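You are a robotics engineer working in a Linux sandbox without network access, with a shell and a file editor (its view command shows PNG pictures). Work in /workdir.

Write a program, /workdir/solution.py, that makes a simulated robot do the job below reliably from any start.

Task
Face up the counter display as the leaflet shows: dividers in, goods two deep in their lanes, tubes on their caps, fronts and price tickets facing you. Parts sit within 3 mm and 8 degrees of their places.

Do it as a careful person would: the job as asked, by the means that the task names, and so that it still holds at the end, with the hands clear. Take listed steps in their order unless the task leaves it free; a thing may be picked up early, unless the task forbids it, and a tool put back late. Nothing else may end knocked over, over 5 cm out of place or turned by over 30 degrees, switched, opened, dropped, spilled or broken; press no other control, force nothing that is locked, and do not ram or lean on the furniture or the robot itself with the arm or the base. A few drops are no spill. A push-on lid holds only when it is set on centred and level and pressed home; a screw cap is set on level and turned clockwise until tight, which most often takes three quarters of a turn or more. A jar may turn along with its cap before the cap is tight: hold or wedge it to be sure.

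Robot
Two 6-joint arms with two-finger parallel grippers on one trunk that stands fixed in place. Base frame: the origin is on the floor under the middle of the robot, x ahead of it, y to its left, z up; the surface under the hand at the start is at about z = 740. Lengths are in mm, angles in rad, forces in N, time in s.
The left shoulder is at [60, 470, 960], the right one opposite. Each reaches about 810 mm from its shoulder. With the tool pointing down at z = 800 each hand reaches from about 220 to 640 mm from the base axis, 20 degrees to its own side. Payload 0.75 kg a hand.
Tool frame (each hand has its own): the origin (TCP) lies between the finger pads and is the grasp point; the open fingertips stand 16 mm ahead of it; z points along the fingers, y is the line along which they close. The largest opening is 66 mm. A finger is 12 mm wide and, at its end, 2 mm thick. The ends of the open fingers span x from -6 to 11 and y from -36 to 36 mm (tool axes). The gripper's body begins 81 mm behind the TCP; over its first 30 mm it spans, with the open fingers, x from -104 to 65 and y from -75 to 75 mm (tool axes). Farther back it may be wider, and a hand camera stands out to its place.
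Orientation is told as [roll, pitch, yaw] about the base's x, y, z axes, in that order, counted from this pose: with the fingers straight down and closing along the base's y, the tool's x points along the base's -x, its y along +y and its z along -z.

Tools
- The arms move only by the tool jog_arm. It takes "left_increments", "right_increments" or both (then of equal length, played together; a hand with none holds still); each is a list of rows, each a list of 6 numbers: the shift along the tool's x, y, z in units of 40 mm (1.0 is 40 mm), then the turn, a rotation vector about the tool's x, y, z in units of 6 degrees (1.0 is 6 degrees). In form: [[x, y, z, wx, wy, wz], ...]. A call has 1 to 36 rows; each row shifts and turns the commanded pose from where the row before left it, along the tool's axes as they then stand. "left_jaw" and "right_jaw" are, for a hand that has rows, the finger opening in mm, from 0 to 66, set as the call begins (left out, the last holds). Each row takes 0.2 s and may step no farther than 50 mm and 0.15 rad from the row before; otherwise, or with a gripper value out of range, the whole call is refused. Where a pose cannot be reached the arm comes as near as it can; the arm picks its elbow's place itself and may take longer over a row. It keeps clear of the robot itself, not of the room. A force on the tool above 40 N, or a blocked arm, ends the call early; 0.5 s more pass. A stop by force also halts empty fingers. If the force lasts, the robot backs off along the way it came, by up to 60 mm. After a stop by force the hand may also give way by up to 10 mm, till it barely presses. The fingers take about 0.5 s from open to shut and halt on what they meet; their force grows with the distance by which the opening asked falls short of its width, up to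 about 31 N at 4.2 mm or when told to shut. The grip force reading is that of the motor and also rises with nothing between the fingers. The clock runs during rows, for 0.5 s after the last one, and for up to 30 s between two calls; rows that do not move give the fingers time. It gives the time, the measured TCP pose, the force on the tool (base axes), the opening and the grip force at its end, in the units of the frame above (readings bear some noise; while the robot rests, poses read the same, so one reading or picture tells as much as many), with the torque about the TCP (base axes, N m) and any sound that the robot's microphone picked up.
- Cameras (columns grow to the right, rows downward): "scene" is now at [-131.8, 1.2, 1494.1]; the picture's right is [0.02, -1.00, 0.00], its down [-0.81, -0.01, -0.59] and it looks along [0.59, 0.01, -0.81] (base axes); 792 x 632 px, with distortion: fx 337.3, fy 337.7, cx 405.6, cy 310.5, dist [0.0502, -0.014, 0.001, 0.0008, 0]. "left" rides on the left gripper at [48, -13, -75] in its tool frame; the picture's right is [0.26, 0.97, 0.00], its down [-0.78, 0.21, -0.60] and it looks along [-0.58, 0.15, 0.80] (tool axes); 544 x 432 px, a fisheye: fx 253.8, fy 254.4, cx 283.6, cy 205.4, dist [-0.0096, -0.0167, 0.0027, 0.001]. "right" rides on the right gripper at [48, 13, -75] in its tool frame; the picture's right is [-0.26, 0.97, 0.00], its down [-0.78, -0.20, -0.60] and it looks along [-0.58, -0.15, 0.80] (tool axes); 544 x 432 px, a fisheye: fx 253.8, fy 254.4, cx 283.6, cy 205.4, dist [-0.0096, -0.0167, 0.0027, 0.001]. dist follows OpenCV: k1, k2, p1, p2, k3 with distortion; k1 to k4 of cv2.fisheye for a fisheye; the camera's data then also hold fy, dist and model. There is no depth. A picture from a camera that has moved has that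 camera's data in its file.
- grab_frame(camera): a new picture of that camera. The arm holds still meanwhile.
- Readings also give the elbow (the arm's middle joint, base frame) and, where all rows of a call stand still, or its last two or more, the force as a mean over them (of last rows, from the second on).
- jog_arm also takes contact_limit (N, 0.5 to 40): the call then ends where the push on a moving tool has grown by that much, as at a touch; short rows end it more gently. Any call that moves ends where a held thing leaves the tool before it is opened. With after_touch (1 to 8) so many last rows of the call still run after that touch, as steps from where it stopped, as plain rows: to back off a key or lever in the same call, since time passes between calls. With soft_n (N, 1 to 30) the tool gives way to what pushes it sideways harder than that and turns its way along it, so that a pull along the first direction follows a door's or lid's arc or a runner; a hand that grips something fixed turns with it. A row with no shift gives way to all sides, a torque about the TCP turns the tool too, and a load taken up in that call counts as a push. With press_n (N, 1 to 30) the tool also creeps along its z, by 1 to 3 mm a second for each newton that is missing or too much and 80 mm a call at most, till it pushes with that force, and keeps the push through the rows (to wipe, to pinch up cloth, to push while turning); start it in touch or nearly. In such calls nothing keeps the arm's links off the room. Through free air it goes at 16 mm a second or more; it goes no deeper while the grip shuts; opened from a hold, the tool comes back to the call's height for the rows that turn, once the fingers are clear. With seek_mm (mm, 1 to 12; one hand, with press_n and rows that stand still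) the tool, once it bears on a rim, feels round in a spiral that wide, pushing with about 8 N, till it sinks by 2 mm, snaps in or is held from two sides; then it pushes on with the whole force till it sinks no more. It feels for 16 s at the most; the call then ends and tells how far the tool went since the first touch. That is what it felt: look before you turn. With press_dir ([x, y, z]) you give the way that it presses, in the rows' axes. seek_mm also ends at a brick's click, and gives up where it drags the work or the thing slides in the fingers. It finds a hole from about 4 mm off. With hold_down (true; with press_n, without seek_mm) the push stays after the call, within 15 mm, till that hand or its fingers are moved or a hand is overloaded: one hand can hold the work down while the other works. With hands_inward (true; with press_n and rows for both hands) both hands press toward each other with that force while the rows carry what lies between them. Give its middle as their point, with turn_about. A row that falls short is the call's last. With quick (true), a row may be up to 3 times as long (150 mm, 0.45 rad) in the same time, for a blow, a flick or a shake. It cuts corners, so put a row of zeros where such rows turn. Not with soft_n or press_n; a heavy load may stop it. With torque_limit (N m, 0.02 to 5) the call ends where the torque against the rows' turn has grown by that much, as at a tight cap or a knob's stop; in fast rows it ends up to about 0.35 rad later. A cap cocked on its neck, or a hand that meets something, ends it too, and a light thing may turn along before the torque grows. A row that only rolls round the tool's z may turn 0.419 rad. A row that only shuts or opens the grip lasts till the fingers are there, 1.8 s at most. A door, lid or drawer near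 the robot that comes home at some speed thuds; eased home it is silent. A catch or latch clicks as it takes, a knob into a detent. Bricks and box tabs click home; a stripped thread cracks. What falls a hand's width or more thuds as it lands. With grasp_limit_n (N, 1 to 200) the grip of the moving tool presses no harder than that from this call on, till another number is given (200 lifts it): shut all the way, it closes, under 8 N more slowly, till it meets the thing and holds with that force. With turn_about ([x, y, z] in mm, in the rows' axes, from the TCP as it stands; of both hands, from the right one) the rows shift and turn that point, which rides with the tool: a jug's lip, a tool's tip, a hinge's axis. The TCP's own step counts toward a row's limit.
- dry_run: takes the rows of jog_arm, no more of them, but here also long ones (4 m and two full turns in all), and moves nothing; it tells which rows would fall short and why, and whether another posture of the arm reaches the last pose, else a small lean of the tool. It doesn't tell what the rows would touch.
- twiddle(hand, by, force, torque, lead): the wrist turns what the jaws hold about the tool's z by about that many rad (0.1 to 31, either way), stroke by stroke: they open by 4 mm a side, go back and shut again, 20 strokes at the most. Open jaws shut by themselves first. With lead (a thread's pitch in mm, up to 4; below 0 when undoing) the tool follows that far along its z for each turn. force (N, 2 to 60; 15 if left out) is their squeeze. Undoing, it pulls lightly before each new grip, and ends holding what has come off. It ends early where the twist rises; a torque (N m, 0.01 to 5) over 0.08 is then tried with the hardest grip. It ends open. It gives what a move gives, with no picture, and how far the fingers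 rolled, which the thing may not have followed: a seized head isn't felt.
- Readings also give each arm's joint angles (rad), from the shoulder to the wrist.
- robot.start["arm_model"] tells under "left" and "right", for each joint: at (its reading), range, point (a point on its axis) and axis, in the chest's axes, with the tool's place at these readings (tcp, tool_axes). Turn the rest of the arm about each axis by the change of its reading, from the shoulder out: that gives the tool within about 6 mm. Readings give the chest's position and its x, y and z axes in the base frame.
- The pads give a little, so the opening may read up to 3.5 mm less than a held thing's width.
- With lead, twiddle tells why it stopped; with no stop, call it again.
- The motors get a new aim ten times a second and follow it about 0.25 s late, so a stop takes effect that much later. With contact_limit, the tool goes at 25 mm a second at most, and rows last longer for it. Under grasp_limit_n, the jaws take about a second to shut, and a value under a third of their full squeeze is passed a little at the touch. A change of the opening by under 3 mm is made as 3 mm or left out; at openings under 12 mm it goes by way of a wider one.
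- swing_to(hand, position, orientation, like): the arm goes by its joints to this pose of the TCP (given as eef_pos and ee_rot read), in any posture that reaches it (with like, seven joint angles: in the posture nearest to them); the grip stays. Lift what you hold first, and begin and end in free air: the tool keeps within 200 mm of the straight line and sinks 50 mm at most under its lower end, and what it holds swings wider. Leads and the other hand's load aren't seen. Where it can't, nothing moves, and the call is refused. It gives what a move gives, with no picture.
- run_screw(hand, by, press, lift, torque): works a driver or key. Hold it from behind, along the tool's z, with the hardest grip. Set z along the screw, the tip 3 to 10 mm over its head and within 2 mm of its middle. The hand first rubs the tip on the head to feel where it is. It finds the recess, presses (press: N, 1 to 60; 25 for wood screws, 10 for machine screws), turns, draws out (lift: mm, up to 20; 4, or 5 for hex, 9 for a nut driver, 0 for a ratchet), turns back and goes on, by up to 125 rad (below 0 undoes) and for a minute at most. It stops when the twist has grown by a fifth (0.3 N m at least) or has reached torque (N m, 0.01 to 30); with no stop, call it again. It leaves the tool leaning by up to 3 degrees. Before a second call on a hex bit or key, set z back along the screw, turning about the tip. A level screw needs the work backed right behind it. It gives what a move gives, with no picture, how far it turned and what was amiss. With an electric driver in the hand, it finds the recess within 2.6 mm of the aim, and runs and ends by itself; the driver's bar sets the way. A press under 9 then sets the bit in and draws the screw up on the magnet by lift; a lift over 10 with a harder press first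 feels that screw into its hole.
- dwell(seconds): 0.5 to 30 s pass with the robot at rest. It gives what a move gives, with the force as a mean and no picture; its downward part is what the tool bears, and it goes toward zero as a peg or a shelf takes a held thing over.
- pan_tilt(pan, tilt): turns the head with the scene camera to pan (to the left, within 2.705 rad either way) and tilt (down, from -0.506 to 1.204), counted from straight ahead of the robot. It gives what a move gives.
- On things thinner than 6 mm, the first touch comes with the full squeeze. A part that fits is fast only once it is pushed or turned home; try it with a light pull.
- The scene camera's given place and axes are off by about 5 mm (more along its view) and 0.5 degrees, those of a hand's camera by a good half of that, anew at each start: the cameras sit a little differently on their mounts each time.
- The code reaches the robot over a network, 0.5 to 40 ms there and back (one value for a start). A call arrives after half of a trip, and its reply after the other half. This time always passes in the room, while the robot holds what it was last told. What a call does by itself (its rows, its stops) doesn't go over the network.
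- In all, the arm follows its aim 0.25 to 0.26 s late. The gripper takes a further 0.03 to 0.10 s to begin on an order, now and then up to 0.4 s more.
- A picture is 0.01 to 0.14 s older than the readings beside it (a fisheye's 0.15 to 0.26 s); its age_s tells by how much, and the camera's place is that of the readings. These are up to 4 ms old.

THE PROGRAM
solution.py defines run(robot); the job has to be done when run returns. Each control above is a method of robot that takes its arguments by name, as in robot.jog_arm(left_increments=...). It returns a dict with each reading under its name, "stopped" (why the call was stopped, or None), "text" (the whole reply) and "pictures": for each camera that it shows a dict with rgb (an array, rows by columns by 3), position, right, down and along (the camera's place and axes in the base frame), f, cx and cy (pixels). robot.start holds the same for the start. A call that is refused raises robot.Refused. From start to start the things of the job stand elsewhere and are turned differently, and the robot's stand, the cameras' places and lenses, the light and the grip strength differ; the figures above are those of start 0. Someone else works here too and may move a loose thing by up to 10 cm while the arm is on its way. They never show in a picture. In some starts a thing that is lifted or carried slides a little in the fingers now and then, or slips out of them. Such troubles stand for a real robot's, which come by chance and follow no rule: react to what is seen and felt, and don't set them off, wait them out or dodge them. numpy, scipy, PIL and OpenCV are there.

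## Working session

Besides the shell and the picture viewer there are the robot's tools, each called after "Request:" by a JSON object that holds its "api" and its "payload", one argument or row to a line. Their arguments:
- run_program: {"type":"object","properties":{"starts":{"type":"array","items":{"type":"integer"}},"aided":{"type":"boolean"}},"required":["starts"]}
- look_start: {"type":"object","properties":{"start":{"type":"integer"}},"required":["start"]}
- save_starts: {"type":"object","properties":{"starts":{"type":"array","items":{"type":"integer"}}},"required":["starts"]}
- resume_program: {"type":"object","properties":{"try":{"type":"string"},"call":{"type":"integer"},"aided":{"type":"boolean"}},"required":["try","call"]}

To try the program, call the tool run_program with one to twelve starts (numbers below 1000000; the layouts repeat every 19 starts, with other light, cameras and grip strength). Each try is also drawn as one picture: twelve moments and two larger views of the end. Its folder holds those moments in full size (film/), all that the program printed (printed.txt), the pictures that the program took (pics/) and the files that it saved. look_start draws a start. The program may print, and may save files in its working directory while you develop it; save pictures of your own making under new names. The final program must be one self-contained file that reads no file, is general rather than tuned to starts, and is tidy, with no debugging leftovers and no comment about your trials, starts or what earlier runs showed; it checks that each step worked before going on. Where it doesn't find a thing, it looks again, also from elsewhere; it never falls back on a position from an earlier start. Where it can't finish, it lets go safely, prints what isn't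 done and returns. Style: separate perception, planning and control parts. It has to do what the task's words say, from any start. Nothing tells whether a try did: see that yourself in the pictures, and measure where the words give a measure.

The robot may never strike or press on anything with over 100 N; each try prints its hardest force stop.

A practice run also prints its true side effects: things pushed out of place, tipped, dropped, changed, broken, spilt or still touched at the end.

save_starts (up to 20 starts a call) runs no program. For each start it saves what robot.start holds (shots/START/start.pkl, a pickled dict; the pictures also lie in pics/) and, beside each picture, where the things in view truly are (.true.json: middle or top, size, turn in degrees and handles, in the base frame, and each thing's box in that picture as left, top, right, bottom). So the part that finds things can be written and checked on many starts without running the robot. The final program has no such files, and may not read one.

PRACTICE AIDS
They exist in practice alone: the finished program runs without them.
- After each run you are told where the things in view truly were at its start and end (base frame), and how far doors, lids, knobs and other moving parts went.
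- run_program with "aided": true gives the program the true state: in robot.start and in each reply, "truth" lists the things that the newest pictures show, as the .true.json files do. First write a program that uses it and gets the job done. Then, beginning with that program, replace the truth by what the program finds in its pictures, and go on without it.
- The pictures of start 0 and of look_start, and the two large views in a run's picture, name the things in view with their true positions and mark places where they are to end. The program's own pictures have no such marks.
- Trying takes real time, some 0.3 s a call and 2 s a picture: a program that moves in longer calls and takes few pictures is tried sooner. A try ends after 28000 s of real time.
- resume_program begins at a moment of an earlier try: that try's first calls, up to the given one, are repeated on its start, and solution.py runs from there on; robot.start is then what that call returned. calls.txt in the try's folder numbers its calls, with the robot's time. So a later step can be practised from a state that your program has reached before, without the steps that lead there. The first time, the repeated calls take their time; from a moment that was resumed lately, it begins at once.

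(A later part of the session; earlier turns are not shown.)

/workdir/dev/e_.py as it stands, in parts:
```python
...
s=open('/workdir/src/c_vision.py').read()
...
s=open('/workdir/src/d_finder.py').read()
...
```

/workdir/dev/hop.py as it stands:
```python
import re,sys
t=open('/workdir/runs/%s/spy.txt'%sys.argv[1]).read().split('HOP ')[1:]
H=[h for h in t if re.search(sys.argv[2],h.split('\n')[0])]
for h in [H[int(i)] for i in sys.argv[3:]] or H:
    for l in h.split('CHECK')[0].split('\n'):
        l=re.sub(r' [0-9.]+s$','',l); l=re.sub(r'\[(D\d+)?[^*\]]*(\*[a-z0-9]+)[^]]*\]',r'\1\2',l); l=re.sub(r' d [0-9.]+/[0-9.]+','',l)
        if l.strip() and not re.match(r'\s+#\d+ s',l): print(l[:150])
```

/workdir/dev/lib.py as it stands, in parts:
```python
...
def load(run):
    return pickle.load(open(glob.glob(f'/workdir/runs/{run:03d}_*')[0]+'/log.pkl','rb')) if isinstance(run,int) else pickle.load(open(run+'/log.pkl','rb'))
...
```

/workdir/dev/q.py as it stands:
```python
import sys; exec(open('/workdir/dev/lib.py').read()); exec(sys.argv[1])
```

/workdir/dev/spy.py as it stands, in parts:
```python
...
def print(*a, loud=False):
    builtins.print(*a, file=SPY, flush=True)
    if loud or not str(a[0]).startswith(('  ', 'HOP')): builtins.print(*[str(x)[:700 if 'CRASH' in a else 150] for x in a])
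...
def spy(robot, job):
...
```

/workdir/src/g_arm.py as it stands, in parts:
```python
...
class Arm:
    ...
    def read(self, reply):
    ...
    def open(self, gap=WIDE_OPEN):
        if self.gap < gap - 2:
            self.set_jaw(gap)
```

```bash
cd /workdir && python dev/hop.py 020_start1 "front of lane 2" 0 1; python dev/hop.py 020_start3 "front of lane 3" 0 1
```

```text
#660 t=1511 navy tube          [464. 456.] -> front of lane 2  ( 137   40    0) l h194 tilt 62 az  90 lift 30 tw 0 lean 0 cost 6.2
  #664 l *nt53 err 1.8 -0.7 0.0 yaw -0.4 tilt 0/0.2 at 49.8 459.3 0.0
  #666 l *nt58 err 1.8 -0.7 0.0 yaw -0.4 tilt 0/0.2 at 49.8 459.3 0.0
  holds: gap 7.0 (width 6.0) grip 21.0
  watcher far 334 az 20 elev 31 across 0.80
  #676 l [D78] err -3.0 1.1 -1.3 yaw -0.0 tilt 3/0.3 at 137.6 84.0 111.7 in hand -0.7 0.0 0.8|0.6 -0.4 0.1
  #677 r D90*nt84 err -2.4 -1.1 0.5 yaw -0.1 tilt 3/1.8 at 138.6 78.9 113.6 in hand 0.5 -0.1 -0.3|0.6 1.2 0.3
  #679 l [D81] err -2.6 -1.1 1.3 yaw 0.1 tilt 2/0.2 at 135.6 40.2 41.3 in hand 0.7 -0.1 -0.4|0.6 1.2 0.3
  #680 r D91*nt74 err -2.4 -0.5 0.1 yaw 0.1 tilt 2/0.2 at 135.9 39.7 41.1 in hand 0.6 -0.2 -0.2|0.6 1.3 0.4
  #690 l [D80] err -2.3 0.6 0.6 yaw 0.0 tilt 1/0.2 at 136.5 39.5 32.6 in hand 0.6 -0.2 -0.2|0.6 1.3 0.4
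  #691 r D91*nt77 err -2.2 -0.5 0.4 yaw -0.0 tilt 1/0.6 at 136.7 37.5 32.4 in hand 0.5 -0.2 -0.0|0.6 1.8 0.5
  #700 l [D82] err -1.9 0.4 0.7 yaw 0.2 tilt 2/0.5 at 138.5 39.7 33.7 in hand 0.4 -0.2 -0.0|0.6 1.8 0.5
  #701 r D90*nt80 err -1.9 -0.5 0.5 yaw 0.2 tilt 2/1.0 at 138.5 37.9 33.5 in hand 0.3 -0.2 0.1|0.6 2.3 0.5
  #709 l [D79] err -1.7 -0.5 1.0 yaw -0.0 tilt 2/0.7 at 137.8 39.4 34.0 in hand 0.3 -0.2 0.1|0.6 2.3 0.5
  #710 r D91*nt79 err -1.8 -1.1 -0.2 yaw -0.1 tilt 2/1.1 at 137.6 38.1 33.8 in hand 0.1 -0.2 0.1|0.6 2.8 0.4
  #714 l [D79] err -1.6 -0.6 1.0 yaw -0.0 tilt 2/0.9 at 137.9 38.9 34.0 in hand 0.0 -0.2 0.1|0.6 2.8 0.4
  #715 r D91*nt79 err -1.7 -1.1 -0.2 yaw -0.1 tilt 2/1.2 at 137.7 37.9 33.8 in hand -0.2 -0.2 0.1|0.5 3.1 0.4
  touch: pressure 1.3 -> 6.5 in 1, height 1.3 off 0.7 -1.9
  #723 l [D80] err -2.6 0.2 0.0 yaw -0.1 tilt 2/1.1 at 138.3 39.6 34.1 in hand -0.2 -0.2 0.1|0.5 3.1 0.4
  #724 r D91*nt78 err -2.4 -0.6 0.1 yaw -0.1 tilt 3/1.6 at 138.6 37.9 34.2 in hand -0.2 -0.2 0.1|0.5 3.6 0.5
  #729 l [D83] err -1.9 0.3 0.3 yaw -0.1 tilt 2/1.2 at 137.6 39.4 34.3 in hand -0.2 -0.2 0.0|0.5 3.6 0.5
  #730 r D90*nt77 err -1.8 -0.4 0.1 yaw -0.1 tilt 2/1.6 at 137.9 37.9 34.2 in hand -0.3 -0.2 0.1|0.5 4.0 0.6
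  #734 l [D81] err -1.9 -0.8 0.7 yaw -0.1 tilt 2/1.1 at 137.8 39.4 33.7 in hand -0.3 -0.2 0.1|0.5 4.0 0.6
  #735 r D90*nt83 err -2.0 -1.3 0.4 yaw -0.2 tilt 2/1.4 at 137.6 38.3 33.5 in hand -0.6 -0.2 0.3|0.4 4.4 0.5
  #739 l [D80] err -1.9 -0.6 0.9 yaw -0.1 tilt 2/1.2 at 137.6 39.5 32.9 in hand -0.6 -0.2 0.3|0.4 4.4 0.5
  #740 r D90*nt77 err -1.7 -0.9 0.8 yaw -0.1 tilt 2/1.4 at 137.9 38.8 32.9 in hand -0.7 -0.3 0.3|0.4 4.6 0.6
  touch: pressure 1.9 -> 6.9 in 1, height 1.0 off 1.0 -2.9
  #751 l [D80] err -2.2 0.1 0.3 yaw -0.2 tilt 3/1.2 at 137.9 38.5 35.3 in hand -0.7 -0.3 0.2|0.4 4.6 0.6
  #752 r D90*nt80 err -2.2 -1.1 0.1 yaw -0.2 tilt 3/1.9 at 137.9 35.9 35.1 in hand -1.0 -0.3 0.3|0.3 5.4 0.6
  #758 l [D81] err -1.7 -0.7 0.1 yaw -0.1 tilt 2/1.3 at 137.4 39.4 33.2 in hand -1.0 -0.3 0.3|0.3 5.4 0.6
  #759 r D91*nt76 err -1.6 -1.1 0.2 yaw -0.1 tilt 3/1.6 at 137.6 38.4 33.3 in hand -1.0 -0.3 0.1|0.3 5.7 0.7
  #766 l [D81] err -1.1 -0.4 0.6 yaw -0.1 tilt 3/1.6 at 138.2 39.2 34.7 in hand -1.0 -0.3 0.1|0.3 5.7 0.7
  #767 r D91*nt86 err -1.3 -1.0 0.2 yaw -0.1 tilt 3/2.0 at 137.9 37.8 34.3 in hand -1.4 -0.3 0.2|0.3 6.2 0.7
  #776 l [D83] err -1.2 0.2 0.7 yaw 0.0 tilt 3/1.4 at 137.8 41.0 33.7 in hand -1.4 -0.3 0.2|0.3 6.2 0.7
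  #777 r D91*nt82 err -1.2 -0.4 0.6 yaw 0.1 tilt 3/1.9 at 137.9 39.6 33.6 in hand -1.6 -0.3 0.1|0.3 6.6 0.7
  touch: pressure 1.8 -> 6.5 in 1, height 0.8 off 0.4 -2.7
  #781 l D80*nt55 err -1.0 -0.4 -0.0 yaw -0.4 tilt 0/0.2 at 140.4 38.6 30.0
  #782 r D90*nt82 err -0.9 -0.3 -0.0 yaw -0.5 tilt 0/0.2 at 140.5 38.7 30.0
  #784 l D80*nt61 err -0.9 -0.3 -0.0 yaw -0.4 tilt 0/0.2 at 140.5 38.8 30.0
  #785 r D90*nt84 err -0.9 -0.2 -0.0 yaw -0.5 tilt 0/0.2 at 140.5 38.8 30.0
  PLACED believed 3.7 -1.2 -0.0 1/0 true 4.6 -1.0 0.0 1/0
#785 t=1723 navy tube          [553.  35.] -> front of lane 2  ( 137   40    0) l h194 tilt 62 az  90 lift 56 tw 0 lean 0 cost 3.5
  #791 l D82*nt44 err -0.8 -0.2 -0.0 yaw -0.5 tilt 0/0.2 at 140.6 38.8 30.0
  #793 l D78*nt48 err -0.8 -0.2 -0.0 yaw -0.5 tilt 0/0.2 at 140.6 38.8 30.0
  holds: gap 7.2 (width 6.0) grip 20.8
  watcher far 311 az 31 elev 34 across 0.70
  #801 l [D76] err -0.1 0.7 0.2 yaw 0.4 tilt 1/0.5 at 138.8 85.1 111.2 in hand 0.7 0.0 -0.3|0.0 0.3 -0.5
  #802 r D87*nt93 err -0.2 -0.9 0.7 yaw 0.3 tilt 1/1.3 at 138.7 81.1 111.7 in hand 0.8 0.0 -1.1|-0.0 1.6 -0.5
  #804 l [D82] err -0.4 -0.1 1.3 yaw 0.3 tilt 1/0.3 at 137.2 40.2 41.3 in hand 0.9 0.0 -1.1|-0.0 1.6 -0.5
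  #805 r D87*nt75 err -0.5 -0.0 0.6 yaw 0.3 tilt 1/0.5 at 137.0 40.8 40.6 in hand 0.5 0.1 -0.5|-0.1 1.3 -0.5
  #811 l [D78] err -0.9 0.4 0.7 yaw 0.0 tilt 1/0.4 at 137.7 39.0 33.7 in hand 0.5 0.1 -0.5|-0.1 1.4 -0.5
  #812 r D87*nt72 err -1.0 -0.2 0.6 yaw 0.0 tilt 1/0.7 at 137.4 37.8 33.6 in hand 0.5 0.1 -0.4|-0.1 1.7 -0.6
  #817 l [D81] err -0.9 0.2 1.1 yaw 0.4 tilt 1/0.3 at 137.2 39.8 33.1 in hand 0.5 0.1 -0.5|-0.1 1.7 -0.6
  #818 r D87*nt80 err -1.0 0.3 0.1 yaw 0.3 tilt 1/0.7 at 136.9 38.2 33.1 in hand 0.5 0.1 -0.3|-0.2 2.1 -0.6
  #820 l [D82] err -1.4 0.2 0.9 yaw 0.2 tilt 1/0.5 at 138.0 39.5 32.9 in hand 0.5 0.1 -0.3|-0.2 2.1 -0.6
  #821 r D88*nt76 err -1.5 -0.1 -0.0 yaw 0.2 tilt 1/0.7 at 138.0 38.8 33.0 in hand 0.5 0.1 -0.5|-0.2 2.4 -0.7
  touch: pressure -1.8 -> 3.3 in 1, height 1.2 off -0.8 -2.2
  #827 l [D81] err -1.1 0.1 0.8 yaw 0.3 tilt 1/0.6 at 138.5 39.2 34.8 in hand 0.5 0.1 -0.5|-0.2 2.4 -0.7
  #828 r D87*nt74 err -1.0 -0.2 0.9 yaw 0.3 tilt 1/0.8 at 138.7 38.7 34.9 in hand 0.6 0.0 -0.6|-0.2 2.6 -0.6
  #837 l [D82] err -0.8 0.2 1.2 yaw -0.1 tilt 2/0.8 at 138.3 40.5 33.2 in hand 0.6 0.0 -0.6|-0.2 2.6 -0.6
  #838 r D88*nt79 err -0.8 0.3 0.9 yaw -0.1 tilt 2/1.1 at 138.3 38.9 32.9 in hand 0.4 0.0 -0.4|-0.2 3.0 -0.6
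  #840 l [D83] err -1.2 -0.2 0.4 yaw 0.1 tilt 2/0.9 at 137.6 39.6 32.4 in hand 0.4 0.0 -0.4|-0.2 3.0 -0.6
  #841 r D87*nt79 err -1.1 -0.5 0.1 yaw 0.1 tilt 2/1.1 at 137.7 38.7 32.2 in hand 0.1 0.0 -0.4|-0.2 3.3 -0.6
  #844 l [D82] err -1.2 0.2 0.1 yaw 0.1 tilt 2/0.9 at 137.6 39.9 32.1 in hand 0.0 0.0 -0.4|-0.1 3.3 -0.6
  #845 r D87*nt82 err -1.2 -0.2 0.3 yaw 0.1 tilt 2/1.2 at 137.5 38.8 32.3 in hand 0.1 0.1 -0.6|-0.2 3.7 -0.6
  touch: pressure -3.9 -> 3.2 in 1, height 3.2 off 0.5 -2.2
  #856 l [D82] err -1.2 0.2 1.3 yaw 0.0 tilt 2/1.3 at 137.9 39.4 34.3 in hand 0.1 0.1 -0.6|-0.2 3.7 -0.6
  #857 r D88*nt82 err -1.1 -0.6 0.4 yaw 0.0 tilt 2/1.8 at 138.0 37.6 34.4 in hand 0.1 0.0 -0.8|-0.2 4.2 -0.6
  #860 l [D81] err -0.9 -0.5 1.0 yaw 0.3 tilt 2/1.4 at 138.0 39.4 34.0 in hand 0.1 0.0 -0.8|-0.1 4.2 -0.6
  #861 r D87*nt80 err -0.8 -0.4 0.8 yaw 0.3 tilt 2/1.4 at 138.1 39.4 33.8 in hand -0.2 0.0 -0.8|-0.1 4.3 -0.6
  touch: pressure -3.8 -> 7.3 in 2, height 1.6 off -0.3 -1.1
  #866 l D80*nt52 err -1.0 -0.8 -0.0 yaw -0.2 tilt 0/0.2 at 139.4 38.2 30.0
  #867 r D88*nt82 err -0.9 -0.6 -0.0 yaw -0.2 tilt 0/0.2 at 139.5 38.4 30.0
  #869 l D79*nt51 err -0.8 -0.6 -0.0 yaw -0.1 tilt 0/0.2 at 139.6 38.4 30.0
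  #870 r D88*nt89 err -0.8 -0.5 -0.0 yaw -0.1 tilt 0/0.2 at 139.6 38.5 30.0
  PLACED believed 2.8 -1.5 -0.0 -0/0 true 3.6 -1.0 0.0 0/0
#499 t=1127 white tube         [544. 390.] -> front of lane 3  ( 137  -40    0) l h 92 tilt 56 az 150 lift 30 tw 0 lean 0 cost 7.5
  #504 l D93*wt81 err -0.2 0.7 -0.2 yaw -0.4 tilt 0/0.2 at 184.5 292.5 -0.2
  #506 l D100*wt76 err -0.2 0.7 -0.1 yaw -0.2 tilt 0/0.2 at 184.4 292.5 -0.1
  holds: gap 48.0 (width 49.7) grip 33.1
  watcher far 348 az 43 elev 39 across 0.74
  #515 l [D94] err -0.8 -1.3 0.1 yaw -1.1 tilt 0/0.5 at 100.9 -19.7 118.1 in hand -0.7 0.0 -0.0|-0.4 0.5 -0.4
  #516 r D65*wt81 err -1.2 -1.1 1.2 yaw -1.0 tilt 0/0.2 at 99.6 -19.0 119.2 in hand -0.1 0.0 -0.9|-0.4 -0.2 -0.5
  #518 l [D86] err -0.7 -1.5 0.4 yaw -0.8 tilt 0/0.3 at 136.0 -38.2 41.5 in hand -0.1 0.0 -0.9|-0.4 -0.2 -0.5
  #519 r D59*wt59 err -0.9 -0.3 0.9 yaw -0.8 tilt 0/0.4 at 135.7 -37.9 41.9 in hand 0.1 -0.0 -1.3|-0.4 -0.4 -0.5
  #524 l [D84] err -1.3 -0.9 1.4 yaw -0.6 tilt 2/0.9 at 137.8 -40.6 33.4 in hand 0.1 -0.0 -1.3|-0.4 -0.4 -0.5
  #525 r D60*wt56 err -1.4 -0.8 1.5 yaw -0.6 tilt 2/0.9 at 137.7 -40.5 33.5 in hand 0.1 -0.1 -1.4|-0.4 -0.4 -0.5
  touch: pressure 4.8 -> 10.7 in 1, height 2.0 off 1.6 -1.1
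  #530 l [D81] err -1.3 -1.4 1.4 yaw -0.8 tilt 1/0.6 at 137.6 -40.5 33.4 in hand 0.1 -0.1 -1.5|-0.4 -0.4 -0.5
  #531 r D60*wt58 err -1.3 -0.4 1.4 yaw -0.8 tilt 1/0.7 at 137.7 -40.5 33.4 in hand 0.2 -0.1 -1.5|-0.3 -0.3 -0.5
  touch: pressure 4.2 -> 10.0 in 1, height 1.8 off 1.1 -1.0
  #536 l [D83] err -1.4 -0.6 1.5 yaw -0.8 tilt 1/0.5 at 137.4 -40.7 33.5 in hand 0.2 -0.1 -1.5|-0.3 -0.3 -0.5
  #537 r D60*wt60 err -1.4 -0.6 1.5 yaw -0.8 tilt 1/0.6 at 137.5 -40.7 33.5 in hand 0.2 -0.1 -1.5|-0.3 -0.3 -0.5
  touch: pressure 3.7 -> 9.8 in 1, height 2.0 off 1.8 -1.8
  #541 l D88*wt76 err -0.4 -0.7 -0.0 yaw 0.6 tilt 0/0.2 at 140.0 -41.7 30.0
  #542 r D60*wt56 err -0.3 -0.8 -0.0 yaw 0.6 tilt 0/0.2 at 140.0 -41.7 30.0
  #544 l D82*wt83 err -0.2 -0.8 -0.0 yaw 0.6 tilt 0/0.2 at 140.2 -41.8 30.0
  #545 r D66*wt55 err -0.2 -0.8 -0.0 yaw 0.6 tilt 0/0.2 at 140.2 -41.7 30.0
  PLACED believed 3.4 -1.7 -0.0 2/0 true 3.6 -1.0 0.0 1/0
#545 t=1225 white tube         [502.  55.] -> front of lane 3  ( 137  -40    0) l h 92 tilt 62 az 150 lift 30 tw 0 lean 0 cost 5.9
  #551 l D83*wt82 err -0.2 -0.8 -0.0 yaw 0.5 tilt 0/0.2 at 140.2 -41.8 30.0
  #553 l D86*wt78 err -0.3 -0.8 0.0 yaw 0.6 tilt 0/0.2 at 140.1 -41.7 30.0
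  holds: gap 48.2 (width 49.7) grip 32.8
  watcher far 344 az 41 elev 35 across 0.77
  #560 l [D94] err -0.9 -1.2 0.1 yaw -0.6 tilt 0/0.5 at 98.9 -16.9 111.1 in hand -1.4 0.0 0.8|-0.1 -0.1 -0.2
  #561 r D67*wt80 err -1.5 -0.8 1.0 yaw -0.6 tilt 0/0.7 at 96.9 -15.8 112.0 in hand -0.9 -0.0 -0.1|-0.1 -1.1 -0.2
  #563 l [D82] err -0.7 -0.9 0.8 yaw -0.5 tilt 1/0.5 at 138.1 -38.0 43.8 in hand -0.9 -0.0 -0.1|-0.1 -1.1 -0.2
  #564 r D63*wt68 err -0.9 -0.7 1.0 yaw -0.5 tilt 1/0.5 at 137.8 -37.8 44.0 in hand -0.9 -0.1 -0.6|-0.1 -1.1 -0.2
  #571 l [D82] err -1.3 -0.3 1.7 yaw -0.1 tilt 1/0.4 at 137.3 -40.1 32.7 in hand -0.9 -0.1 -0.6|-0.1 -1.1 -0.2
  #572 r D63*wt67 err -1.4 -0.2 1.9 yaw -0.0 tilt 1/0.4 at 137.1 -40.1 32.9 in hand -0.8 -0.1 -0.8|-0.1 -1.1 -0.2
  touch: pressure 1.7 -> 7.6 in 1, height 1.8 off 0.6 0.2
  #576 l D91*wt76 err -0.2 -0.4 -0.0 yaw 0.8 tilt 0/0.2 at 139.2 -40.4 30.0
  #577 r D65*wt62 err -0.1 -0.4 -0.0 yaw 0.8 tilt 0/0.2 at 139.3 -40.4 30.0
  #579 l D84*wt82 err 0.0 -0.4 0.0 yaw 0.7 tilt 0/0.2 at 139.4 -40.4 30.0
  #580 r D67*wt62 err 0.1 -0.4 0.0 yaw 0.7 tilt 0/0.2 at 139.4 -40.4 30.0
  PLACED believed 2.6 -0.4 0.0 1/0 true 2.6 0.0 0.0 0/0
```

```bash
cd /workdir && cat > dev/an19.py <<'EOF'
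import re,sys,glob,numpy as np
np.set_printoptions(precision=1,suppress=True,linewidth=170)
pairs=[];alls=[];creep=[]
for f in sorted(sum([glob.glob('/workdir/runs/%s_start*/spy.txt'%r) for r in sys.argv[1:]],[])):
    hist={}
    for h in open(f).read().split('HOP ')[1:]:
        h=h.split('CHECK')[0]
        L=h.split('\n'); m=re.search(r'(\w+) (?:tube|serum box).*-> ((?:back|front) of lane \d|spot).*\) ([lr]) h *(\d+) tilt *(\d+) az *(\d+)',L[0])
        if not m: continue
        a=re.findall(r'in hand \S+ \S+ \S+\|(\S+) (\S+) (\S+)',h)
        if int(m.group(4))>150 and len(a)>3: creep.append((int(m.group(5)),len(a),float(a[1][1]),float(a[-1][1])))
        t=re.findall(r'touch: pressure \S+ -> (\S+) in \d+, height (\S+) off (\S+) (\S+)',h); p=re.search(r'PLACED believed (\S+) (\S+).*true (\S+) (\S+)',h)
        if t and p:
            t=np.array(t[-1],float); p=np.array(p.groups(),float); s=p[:2]-t[2:]
            kind='box' if m.group(1)=='green' else 'crimp' if int(m.group(4))>150 else 'body'
            hist.setdefault(m.group(2),[]).append((m.groups()[2:],s)); alls.append((kind,m.group(1),*t,*s,*(p[:2]-p[2:]),*p[2:]))
    for k,v in hist.items():
        for a,b in zip(v,v[1:]): pairs.append((a,b))
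for a,b in pairs: print(*a[0],a[1],'->',*b[0],b[1])
same=np.array([np.r_[a[1],b[1]] for a,b in pairs if a[0][0]==b[0][0] and a[0][1]==b[0][1]])
print('gain',np.sum(same[:,:2]*same[:,2:])/np.sum(same[:,:2]**2))
for col in (0,1):
  for k in sorted({a[col] for a in alls}):
    X=np.array([a[2:] for a in alls if a[col]==k]); print(k,len(X),'mean',X.mean(0),'sd',X.std(0))
print('(pressure height off_x off_y shift_x shift_y err_x err_y true_x true_y)')
for c in sorted(creep): print(c,end=' ')
EOF
python dev/an19.py 018 019 020
```

```text
l 92 62 105 [-1.2  6.8] -> l 92 68 120 [ 0.5 -0.3]
l 92 68 120 [ 0.5 -0.3] -> l 92 68 120 [ 0.2 -0.9]
l 92 68 120 [ 0.2 -0.9] -> l 92 68 120 [  9.5 -12. ]
l 92 68 120 [  9.5 -12. ] -> l 92 62 105 [-0.4 -1.3]
r 92 56 60 [1.9 0.5] -> r 92 56 60 [0.7 1. ]
r 116 50 90 [ 0.  -2.7] -> r 116 50 90 [-1.7 -1.3]
r 116 25 180 [-1.8  0.8] -> r 116 25 0 [0.9 0.5]
l 92 68 105 [-0.2  6.6] -> l 92 68 105 [0.4 0. ]
l 92 68 105 [0.4 0. ] -> l 184 86 90 [ 0.4 -0.6]
r 171 25 90 [ 0.8 -2.1] -> r 171 25 90 [ 0.  -1.1]
r 171 25 90 [-0.1 -2.2] -> r 171 25 90 [-0.6 -0.3]
l 164 74 90 [-1.3 -0.9] -> l 164 62 90 [0.  0.7]
l 92 56 15 [-0.5 -0.8] -> l 92 56 0 [-0.9 -0.8]
l 184 50 90 [1.1 0.8] -> l 184 50 90 [ 1.4 -0.1]
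l 184 50 90 [ 1.4 -0.1] -> l 184 50 90 [1.1 0.8]
l 116 62 0 [3.1 0.2] -> r 116 38 0 [-1.5  0.3]
l 194 62 90 [ 1.7 -2.4] -> l 201 25 90 [0.9 0.4]
r 92 62 150 [-0.2  1.7] -> r 92 68 150 [0.  0.7]
r 92 68 165 [-0.9  0.7] -> r 92 68 165 [-0.1  1.4]
l 92 56 150 [-1.2  0.7] -> l 92 56 150 [-0.1 -0.5]
r 92 62 0 [-3.6  1.6] -> r 92 62 0 [-0.1  0. ]
l 184 86 90 [ 1.2 -0.3] -> l 184 86 90 [ 0.3 -0.8]
l 184 86 90 [ 0.3 -0.8] -> l 184 86 90 [ 0.7 -0.5]
r 92 56 75 [1.1 0.3] -> r 92 56 75 [ 0.6 -0.2]
l 92 62 150 [1.1 0.7] -> l 92 56 150 [-0.7  1. ]
l 194 62 90 [3.3 1.5] -> l 194 62 90 [ 3.1 -0.4]
l 194 62 90 [ 3.1 -0.4] -> l 194 62 90 [2.4 1. ]
l 194 62 90 [2.4 1. ] -> l 194 62 90 [3.4 1.1]
l 184 62 90 [1.3 0.2] -> l 184 50 90 [ 0.1 -0.9]
r 116 50 0 [0.2 0.4] -> r 116 62 0 [-0.3  1. ]
l 80 62 0 [-1.9  0.1] -> l 80 62 0 [-1.3 -1.1]
l 92 56 150 [1.6 0.1] -> l 92 62 150 [ 2.  -0.6]
l 92 62 150 [ 2.  -0.6] -> l 92 62 150 [ 1.8 -0.6]
l 92 62 150 [ 1.8 -0.6] -> l 92 62 150 [ 1.  -0.3]
l 194 50 90 [2.1 1.9] -> l 201 25 90 [ 0.7 -0.4]
l 184 62 90 [-0.5  2.6] -> l 191 25 90 [ 0.  -0.1]
r 92 62 0 [-1.6  0.2] -> r 92 62 0 [-2.  -0.5]
r 92 62 0 [-0.6 -1.2] -> r 92 62 0 [-1.8 -0.4]
r 92 62 0 [-1.8 -0.4] -> r 92 62 0 [0.9 0.1]
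r 92 56 15 [ 2.2 -0.2] -> l 92 62 0 [-1.9 -0.6]
r 116 50 0 [-0.2  1.8] -> r 116 25 0 [0.3 0.1]
gain 0.17529313422045495
body 57 mean [ 6.1  0.6  0.4 -0.1  0.1  0.1 -0.5  0.3  0.9 -0.3] sd [1.8 1.2 0.6 0.7 1.7 2.1 0.6 1.7 1.9 2.4]
box 25 mean [ 5.5  0.1  0.1  0.1 -0.2 -0.1  0.3 -0.1 -0.4  0.2] sd [1.9 1.4 0.6 0.6 1.  1.  0.3 0.3 1.2 1. ]
crimp 38 mean [ 5.2  0.3  0.  -0.7  0.6  0.  -0.3 -0.1  0.9 -0.6] sd [1.5 1.2 0.6 1.2 1.2 1.1 0.5 0.7 1.4 1.3]
green 25 mean [ 5.5  0.1  0.1  0.1 -0.2 -0.1  0.3 -0.1 -0.4  0.2] sd [1.9 1.4 0.6 0.6 1.  1.  0.3 0.3 1.2 1. ]
navy 29 mean [ 5.7  0.1 -0.  -0.5  0.4  0.1 -0.6 -0.2  0.9 -0.2] sd [1.8 1.1 0.5 1.2 1.6 1.  0.4 0.4 1.6 1.4]
orange 35 mean [ 5.4  0.4  0.2 -0.4  0.2  0.  -0.5  0.8  0.9 -1.1] sd [1.6 1.5 0.7 0.9 1.9 2.7 0.7 2.1 2.1 2.8]
white 31 mean [ 6.1  0.8  0.5 -0.1  0.3 -0.  -0.1 -0.3  0.9  0.2] sd [1.9 0.9 0.5 0.7 0.9 0.9 0.4 0.3 1.1 1.1]
(pressure height off_x off_y shift_x shift_y err_x err_y true_x true_y)
(0, 4, -0.3, -0.4) (0, 4, -0.1, -0.2) (0, 4, -0.1, -0.2) (0, 4, -0.0, -0.2) (0, 4, 0.3, 0.3) (12, 4, -0.0, -0.2) (12, 4, 0.2, -0.0) (12, 4, 0.3, 0.3) (12, 8, 0.4, 0.5) (25, 4, -0.1, -0.1) (25, 4, 0.1, 0.2) (25, 4, 0.3, 0.3) (25, 5, -0.2, -0.2) (25, 5, 0.0, 0.0) (25, 8, 0.1, 0.1) (25, 8, 0.3, -0.3) (25, 10, 0.6, -0.2) (38, 4, 0.6, 0.7) (50, 4, -0.1, -0.1) (50, 5, -0.0, -0.0) (50, 5, 0.5, 0.5) (50, 8, 0.4, 0.4) (50, 8, 0.8, 0.8) (50, 14, 0.8, 0.1) (62, 4, -0.2, -0.2) (62, 4, -0.1, -0.1) (62, 4, 0.0, 0.2) (62, 4, 0.1, 0.1) (62, 4, 0.1, 0.1) (62, 4, 0.1, 0.1) (62, 4, 0.8, 1.0) (62, 10, 0.7, 1.2) (62, 12, 0.6, 1.0) (62, 12, 5.5, 6.9) (62, 20, 1.3, 5.4) (62, 22, 1.6, 4.3) (62, 22, 3.0, 6.3) (62, 28, 1.2, 6.6) (74, 4, 0.1, 0.1) (86, 4, 0.3, 0.3) (86, 5, -0.0, -0.0) (86, 6, 0.2, 0.2) (86, 6, 0.4, 0.2) 
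```

```bash
cd /workdir && cat > dev/an20.py <<'EOF'
import re,sys,glob,numpy as np
np.set_printoptions(precision=2,suppress=True,linewidth=170)
R=[]
for f in sorted(sum([glob.glob('/workdir/runs/%s_start*/spy.txt'%r) for r in sys.argv[1:]],[])):
    for h in open(f).read().split('HOP ')[1:]:
        h=h.split('CHECK')[0]
        m=re.search(r'(\w+) (?:tube|serum box).*-> ((?:back|front) of lane \d|spot).*\) ([lr]) h *(\d+) tilt *(\d+) az *(\d+)',h.split('\n')[0])
        w=re.findall(r'watcher far (\S+) az (\S+) elev (\S+)',h)
        t=re.findall(r'touch: pressure \S+ -> (\S+) in \d+, height (\S+) off (\S+) (\S+)',h); p=re.search(r'PLACED believed (\S+) (\S+).*true (\S+) (\S+)',h)
        if m and t and p and w:
            t=np.array(t[-1],float); p=np.array(p.groups(),float); s=p[:2]-t[2:]; far,az,el=np.array(w[-1],float); az*=np.pi/180; el*=np.pi/180
            if np.abs(s).max()>5: continue
            d=np.array([np.cos(az),np.sin(az)]); kind=0 if m.group(1)=='green' else 2 if int(m.group(4))>150 else 1
            R.append((kind,t[1],t[1]/np.tan(el),s@d,s@[-d[1],d[0]],t[0],*s,*t[2:]))
R=np.array(R)
for k,n in enumerate(['box','body','crimp']):
    X=R[R[:,0]==k]; print(n,len(X),'along mean/sd',X[:,3].mean().round(2),X[:,3].std().round(2),'across',X[:,4].mean().round(2),X[:,4].std().round(2),'corr',np.corrcoef(X[:,2],X[:,3])[0,1].round(2),'slope',np.polyfit(X[:,2],X[:,3],1), 'corr off/shift',np.corrcoef(X[:,6:8].ravel(),X[:,8:10].ravel())[0,1].round(2))
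EOF
python dev/an20.py 018 019 020
```

```text
box 12 along mean/sd -0.56 0.52 across 0.03 0.52 corr 0.19 slope [ 0.19 -0.37] corr off/shift -0.2
body 31 along mean/sd 0.28 0.87 across -0.05 1.02 corr 0.43 slope [ 0.34 -0.01] corr off/shift 0.04
crimp 15 along mean/sd 1.3 1.31 across 0.12 0.95 corr 0.28 slope [0.45 0.75] corr off/shift -0.27
```

```bash
cd /workdir && grep -h "^HOP" runs/0{18,19,20}_*/spy.txt | grep -v "tw 0" | cut -c1-150; grep -h "^HOP" runs/020_*/spy.txt | grep tube | sed -E 's/.*\) [lr] h *([0-9]+) tilt *([0-9]+) az *([0-9]+).*/\1 \2/' | sort -n | uniq -c | tr '\n' ';'; python dev/hop.py 020_start5 "" | grep -B12 -A8 TROUBLE | cut -c1-170
```

```text
HOP #235 t=453 white tube         [632.  -2.] -> spot             ( -72  -63 -170) l h164 tilt 62 az  90 lift 112 tw -18 lean 0 cost 11.5
HOP #709 t=1377 orange tube        [ 693. -306.] -> spot             ( -49  273   -3) r h184 tilt 38 az  90 lift 30 tw 35 lean 0 cost 12.3
HOP #1064 t=2224 orange tube        [ 716. -166.] -> spot             ( -67   48  103) r h184 tilt 62 az  90 lift 30 tw -50 lean 0 cost 14.0
HOP #189 t=428 white tube         [631.  -2.] -> spot             (  -6 -287 -129) l h164 tilt 62 az  90 lift 112 tw -18 lean 0 cost 11.7
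HOP #712 t=1621 orange tube        [ 693. -305.] -> spot             ( -72  -17    7) r h184 tilt 38 az  90 lift 30 tw 35 lean 0 cost 13.1
      5 80 62;     11 92 56;     18 92 62;      6 92 68;      1 164 62;      7 171 0;      1 171 25;      1 184 38;      2 184 50;      3 184 62;      1 184 86;      2 191 12;      2 191 25;      1 194 50;      6 194 62;      2 201 0;      2 201 12;      1 201 25;  #324 l D80*ot81 err 0.9 0.0 -0.3 yaw -1.1 tilt 0/0.8 at 197.1 120.7 43.7 in hand 0.3 0.0 0.5|0.4 1.1 -0.0
  #334 r [D82] err 0.7 0.0 0.6 yaw -1.4 tilt 0/1.4 at 196.1 121.8 36.6 in hand 0.3 0.0 0.5|0.4 1.1 -0.0
  #335 l D79*ot82 err 1.1 0.1 0.4 yaw -1.3 tilt 0/1.3 at 196.3 121.8 36.4 in hand 0.3 0.0 0.8|0.4 1.0 -0.1
  #337 r [D81] err 1.1 0.0 -0.4 yaw -0.9 tilt 1/0.4 at 193.9 120.9 32.6 in hand 0.3 0.0 0.8|0.4 1.0 -0.1
  #338 l D79*ot82 err 1.0 0.1 -0.5 yaw -0.9 tilt 1/0.4 at 193.8 120.9 32.5 in hand 0.2 -0.0 0.8|0.5 1.0 -0.1
  touch: pressure 2.6 -> 6.6 in 1, height 0.1 off 0.4 0.1
  #342 r D87*ot77 err -0.7 -0.6 -0.0 yaw -1.5 tilt 0/0.2 at 191.7 119.5 30.0
  #343 l D79*ot82 err -0.4 -0.6 -0.0 yaw -1.4 tilt 0/0.2 at 192.0 119.4 30.0
  #345 r D95*ot82 err -0.5 -0.5 -0.0 yaw -1.4 tilt 0/0.2 at 191.9 119.6 30.0
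  #346 l D85*ot81 err -0.3 -0.5 -0.0 yaw -1.4 tilt 0/0.2 at 192.1 119.6 30.0
  PLACED believed -1.6 -0.4 -0.0 -0/0 true -1.3 0.0 0.0 1/0
#346 t=773 navy tube          [ 647. -424.] -> spot             ( 167 -321   60) r h 92 tilt 62 az  75 lift 30 tw 0 lean 0 cost 26.9
  TROUBLE #348 the right arm finds no free way
Trying anew, for the right arm finds no free way.
#348 t=796 navy tube          [ 647. -424.] -> spot             ( 167 -321   60) r h 92 tilt 62 az  75 lift 30 tw 0 lean 0 cost 26.9
  #354 r D84*nt63 err 0.5 0.0 -0.3 yaw 0.2 tilt 0/0.1 at 233.9 -276.2 -0.3
  #356 r D86*nt53 err 0.4 -0.1 -0.3 yaw 0.2 tilt 0/0.1 at 233.9 -276.3 -0.3
  holds: gap 38.7 (width 37.6) grip 32.7
  NO WATCHER
  #363 r [] err 0.2 -1.4 -0.5 yaw 0.1 tilt 0/0.2 at 134.3 -290.4 51.5 in hand -0.2 -0.0 0.2|0.0 0.1 -0.0
  #365 r [] err 0.3 -1.1 -1.0 yaw 0.1 tilt 1/0.5 at 168.5 -320.3 14.1 in hand -0.2 -0.0 0.2|0.0 0.1 -0.0
--
  #441 r D90*gsb74 err 0.2 0.6 1.1 yaw -0.0 tilt 0/0.5 at -25.6 301.1 80.6 in hand -0.2 0.3 0.2|0.1 0.2 -0.0
  #443 l *gsb68 err 0.1 1.0 0.5 yaw 0.2 tilt 0/0.2 at -25.9 304.0 12.0 in hand -0.4 0.3 0.3|0.1 0.1 0.0
  #444 r D90*gsb67 err 0.2 0.5 0.5 yaw 0.2 tilt 0/0.3 at -25.8 303.2 12.0 in hand -0.2 0.3 0.3|0.1 0.2 0.0
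  touch: pressure -0.4 -> 4.3 in 1, height 0.7 off 0.0 2.2
  #449 l *gsb73 err -0.0 0.6 0.5 yaw 0.2 tilt 0/0.2 at -26.0 305.6 0.0
  #450 r D89*gsb83 err 0.0 0.6 0.5 yaw 0.3 tilt 0/0.2 at -26.0 305.6 0.0
  #452 l *gsb72 err 0.1 0.6 0.5 yaw 0.3 tilt 0/0.2 at -25.9 305.6 0.0
  #453 r D90*gsb85 err 0.2 0.6 0.5 yaw 0.3 tilt 0/0.2 at -25.8 305.6 0.0
#453 t=1043 green serum box    [388. 158.] -> front of lane 4  ( 137 -120    0) r h116 tilt 62 az   0 lift 30 tw 0 lean 0 cost 6.4
  #460 r D64*gsb97 err 0.0 0.6 0.5 yaw 0.2 tilt 0/0.2 at -26.0 305.6 0.0
  #462 r D85*gsb94 err -0.0 0.5 0.5 yaw 0.2 tilt 0/0.2 at -26.0 305.6 0.0
STOPPED 467 jog_arm stopped in row 8 (right hand): the held thing left the tool; the commanded pose is now the measured one
  TROUBLE #469 the right arm was stopped: stopped in row 8 (right hand): the held thing left the tool; the commanded pose is now the measured one
Trying anew, for the right arm was stopped: stopped in row 8 (right hand): the held thing left the tool; the commanded pose is now the measured one.
  #472 r [D74 gsb35]  [gsb TURN 163] [gsb JUMP 32]
  #474 r [D84]  [gsb TURN 167] [gsb JUMP 14]
  #476 r [D79] 
#476 t=1095 green serum box    [390. 190.] -> front of lane 4  ( 137 -120    0) r h116 tilt 62 az   0 lift 30 tw 0 lean 0 cost 7.6
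  #480 r D75*gsb96 err -0.6 0.9 0.3 yaw 0.4 tilt 0/0.1 at -23.9 337.8 -0.2
  #482 r *gsb95 err -0.6 0.8 0.3 yaw 0.0 tilt 0/0.1 at -23.9 337.7 -0.2
  holds: gap 48.4 (width 50.0) grip 33.3
```

```bash
cd /workdir && grep -h "STOPPED" runs/0*/spy.txt runs/0*/printed.txt 2>/dev/null | cut -c1-140 | sort | uniq -c | sort -rn | head -20; grep -l "left the tool" runs/0*/spy.txt; cat > /tmp/a.py <<'EOF'
L=load('/workdir/runs/020_start5')
for i in range(462,473):
    e=L['log'][i-1]; r=e.get('reply',{})
    print(i,e['name'],len(e['kw'].get('right_increments',[])),e['kw'].get('right_jaw'),r.get('right_eef_pos'),r.get('right_finger_gap'),r.get('t'),r.get('stopped'),r.get('sound'),[(t['centre'],t['yaw'],t['tilt']) for t in r.get('truth',[]) if 'box' in t['name'] and t['centre'][0]<450])
print(L['log'][466]['reply']['text'][:900])
EOF
python dev/q.py "$(cat /tmp/a.py)"
```

```text
      2 STOPPED 743 jog_arm stopped in row 6 (left hand): the held thing left the tool; the commanded pose is now the measured one
      2 STOPPED 735 jog_arm stopped in row 8 (left hand): the held thing left the tool; the commanded pose is now the measured one
      2 STOPPED 684 jog_arm stopped in row 6 (left hand): the held thing left the tool; the commanded pose is now the measured one
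      2 STOPPED 467 jog_arm stopped in row 8 (right hand): the held thing left the tool; the commanded pose is now the measured one
      2 STOPPED 315 jog_arm stopped in row 1 (left hand): the force on the tool passed its limit at 48 N (the readings are from after the stop); the
runs/017_start5/spy.txt
runs/018_start0/spy.txt
runs/018_start4/spy.txt
runs/020_start5/spy.txt
462 grab_frame 0 None None None None None None [([382.0, 155.0, 807.0], -3.0, 0)]
463 jog_arm 5 None [386.8, 121.3, 874.6] 66.0 1070.4 None None [([382.0, 155.0, 807.0], -3.0, 0)]
464 jog_arm 10 None [390.1, 153.9, 858.1] 66.0 1072.9 None None [([382.0, 155.0, 807.0], -3.0, 0)]
465 jog_arm 5 None [387.6, 153.5, 857.4] 66.0 1074.4 None None [([382.0, 155.0, 807.0], -3.0, 0)]
466 jog_arm 4 0.0 [388.0, 153.1, 857.4] 48.4 1076.0 None None [([382.0, 155.0, 808.0], -3.0, 0)]
467 jog_arm 16 None [390.4, 139.1, 900.4] 0.0 1078.7 stopped in row 8 (right hand): the held thing left the tool; the commanded pose is now the measured one None [([385.0, 188.0, 808.0], 0.0, 0)]
468 swing_to 0 None [390.2, 138.8, 899.9] 0.0 1079.4 None None [([385.0, 187.0, 807.0], 0.0, 0)]
469 jog_arm 11 None [390.0, 121.9, 941.9] 0.0 1082.2 None None [([385.0, 187.0, 807.0], 0.0, 0)]
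470 jog_arm 14 None [415.5, 50.6, 993.6] 0.0 1085.6 None None [([385.0, 187.0, 807.0], 0.0, 0)]
471 jog_arm 4 66.0 [414.4, 51.3, 994.8] 66.0 1087.3 None None [([385.0, 187.0, 807.0], 0.0, 0)]
472 grab_frame 0 None None None None None None [([385.0, 187.0, 807.0], 0.0, 0)]
t: 1078.7
left_eef_pos: [251.8, 595.2, 1129.4]
left_ee_rot: [-0.051, -0.335, 0.627]
left_force: [-0.6, 0.0, 0.4]
left_moment: [-0.04, -0.03, -0.02]
left_finger_gap: 66.0
left_grasp_force: 0.1
left_joint angles: [-0.618, -0.62, 0.0, 1.925, 0.047, 1.503, 0.003]
left_elbow: [-43.0, 397.0, 1238.9]
right_eef_pos: [390.4, 139.1, 900.4]
right_ee_rot: [-0.113, 1.087, -1.752]
right_force: [-0.4, -1.1, 0.7]
right_moment: [-0.01, -0.01, -0.01]
right_finger_gap: 0.0
right_grasp_force: 25.9
right_joint angles: [0.932, 0.846, 0.0, 1.143, -1.812, -0.527, -1.531]
right_elbow: [216.8, -258.1, 1114.0]
right joints allow a turn about the tool's z of: [4.538, -1.396]
chest position: [-0.0, -0.1, 960.1]
chest axes: [[1.0, 0.0, 0.0], [0.0, 1.0, 0.0], [0.0, 0.0, 1.0]]
head pan, tilt: [0.0, 0.899]
stopped in row 8 (right hand): the held thing left the tool; the commanded pose is now the measured one
```

```bash
cd /workdir && cat > /tmp/a.py <<'EOF'
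import re
for run,c in (('017_start5',None),('018_start0',None),('018_start4',None)):
    L=load('/workdir/runs/'+run)
    for i,e in enumerate(L['log'],1):
        r=e.get('reply',{})
        if r.get('stopped') and 'left the tool' in r['stopped']:
            hop=[n for n in L['notes'] if n['kind']=='hop' and n['call']<=i][-1]; print(run,i,hop['text']); name=hop['text'][:18].strip()
            name=[k for k in KINDS if k.startswith(name)][0]
            h='left' if 'left hand' in r['stopped'] else 'right'
            for j in range(i-3,i+4):
                e=L['log'][j-1]; r2=e.get('reply',{})
                print('  ',j,e['name'],len(e['kw'].get(h+'_increments',[])),e['kw'].get(h+'_jaw'),r2.get(h+'_eef_pos'),r2.get(h+'_finger_gap'),r2.get(h+'_grasp_force'),r2.get('sound'),[(t['centre'],t['yaw'],t['tilt']) for t in r2.get('truth',[]) if t['name']==name and np.linalg.norm(np.subtract(t['centre'],r[h+'_eef_pos']))<200])
EOF
python dev/q.py "$(cat /tmp/a.py)"
```

```text
017_start5 735 orange tube        [553. -26.] -> front of lane 1  ( 137  120    0) l h184 tilt 86 az  90 lift 56 tw 0 lean 0 cost 3.8
   732 grab_frame 0 None None None None None [([603.0, -29.0, 865.0], -91.0, 0), ([547.0, -28.0, 865.0], -90.0, 0)]
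   733 jog_arm 8 None [558.8, -18.9, 963.1] 28.2 0.1 None [([603.0, -29.0, 865.0], -91.0, 0), ([547.0, -28.0, 865.0], -90.0, 0)]
   734 jog_arm 4 0.0 [558.8, -18.9, 963.3] 4.5 32.6 None [([603.0, -29.0, 865.0], -91.0, 0), ([547.0, -28.0, 865.0], -91.0, 0)]
   735 jog_arm 18 None [558.3, -18.8, 1016.1] 0.0 24.8 None [([603.0, -29.0, 865.0], -91.0, 0), ([548.0, -30.0, 865.0], -92.0, 0)]Traceback (most recent call last):
  File "/workdir/dev/q.py", line 1, in <module>
    import sys; exec(open('/workdir/dev/lib.py').read()); exec(sys.argv[1])
                                                          ~~~~^^^^^^^^^^^^^
  File "<string>", line 11, in <module>
IndexError: list index out of range
```

```bash
cd /workdir && sed -i 's/range(i-3,i+4)/range(i-2,min(i+3,len(L["log"])+1))/' /tmp/a.py && python dev/q.py "$(cat /tmp/a.py)"
```

```text
017_start5 735 orange tube        [553. -26.] -> front of lane 1  ( 137  120    0) l h184 tilt 86 az  90 lift 56 tw 0 lean 0 cost 3.8
   733 jog_arm 8 None [558.8, -18.9, 963.1] 28.2 0.1 None [([603.0, -29.0, 865.0], -91.0, 0), ([547.0, -28.0, 865.0], -90.0, 0)]
   734 jog_arm 4 0.0 [558.8, -18.9, 963.3] 4.5 32.6 None [([603.0, -29.0, 865.0], -91.0, 0), ([547.0, -28.0, 865.0], -91.0, 0)]
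   735 jog_arm 18 None [558.3, -18.8, 1016.1] 0.0 24.8 None [([603.0, -29.0, 865.0], -91.0, 0), ([548.0, -30.0, 865.0], -92.0, 0)]
018_start0 684 navy tube          [392. 434.] -> front of lane 2  ( 137   40    0) l h 92 tilt 56 az 150 lift 30 tw 0 lean 0 cost 9.9
   682 jog_arm 4 0.0 [382.5, 424.0, 833.5] 48.6 30.9 None [([384.0, 435.0, 840.0], -134.0, 0)]
   683 jog_arm 14 None [371.0, 464.7, 887.3] 48.6 31.3 None [([373.0, 474.0, 895.0], -134.0, 0)]
   684 jog_arm 13 None [473.6, 411.7, 888.1] 12.1 31.6 None [([449.0, 462.0, 841.0], -62.0, 20)]
   685 swing_to 0 None [473.4, 411.7, 888.0] 12.1 31.1 None [([449.0, 462.0, 841.0], -62.0, 20)]
   686 jog_arm 8 None [372.6, 466.3, 894.9] 12.1 31.6 None [([358.0, 515.0, 842.0], -73.0, 15)]
018_start4 743 navy tube          [ 343. -188.] -> front of lane 2  ( 137   40    0) l h194 tilt 62 az  90 lift 30 tw 0 lean 0 cost 4.4
   741 jog_arm 3 None [336.1, -184.7, 930.8] 27.9 0.0 None [([333.0, -188.0, 840.0], -83.0, 0)]
   742 jog_arm 4 0.0 [336.1, -184.6, 930.6] 6.5 33.4 None [([333.0, -188.0, 840.0], -83.0, 0)]
   743 jog_arm 14 None [339.3, -179.2, 973.1] 0.0 25.5 None [([331.0, -184.0, 840.0], -80.0, 0)]
   744 swing_to 0 None [340.5, -178.6, 973.2] 0.0 25.7 None [([331.0, -184.0, 840.0], -80.0, 0)]
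   745 jog_arm 9 None [341.8, -161.0, 1008.8] 0.0 26.1 None [([331.0, -184.0, 840.0], -80.0, 0)]
```

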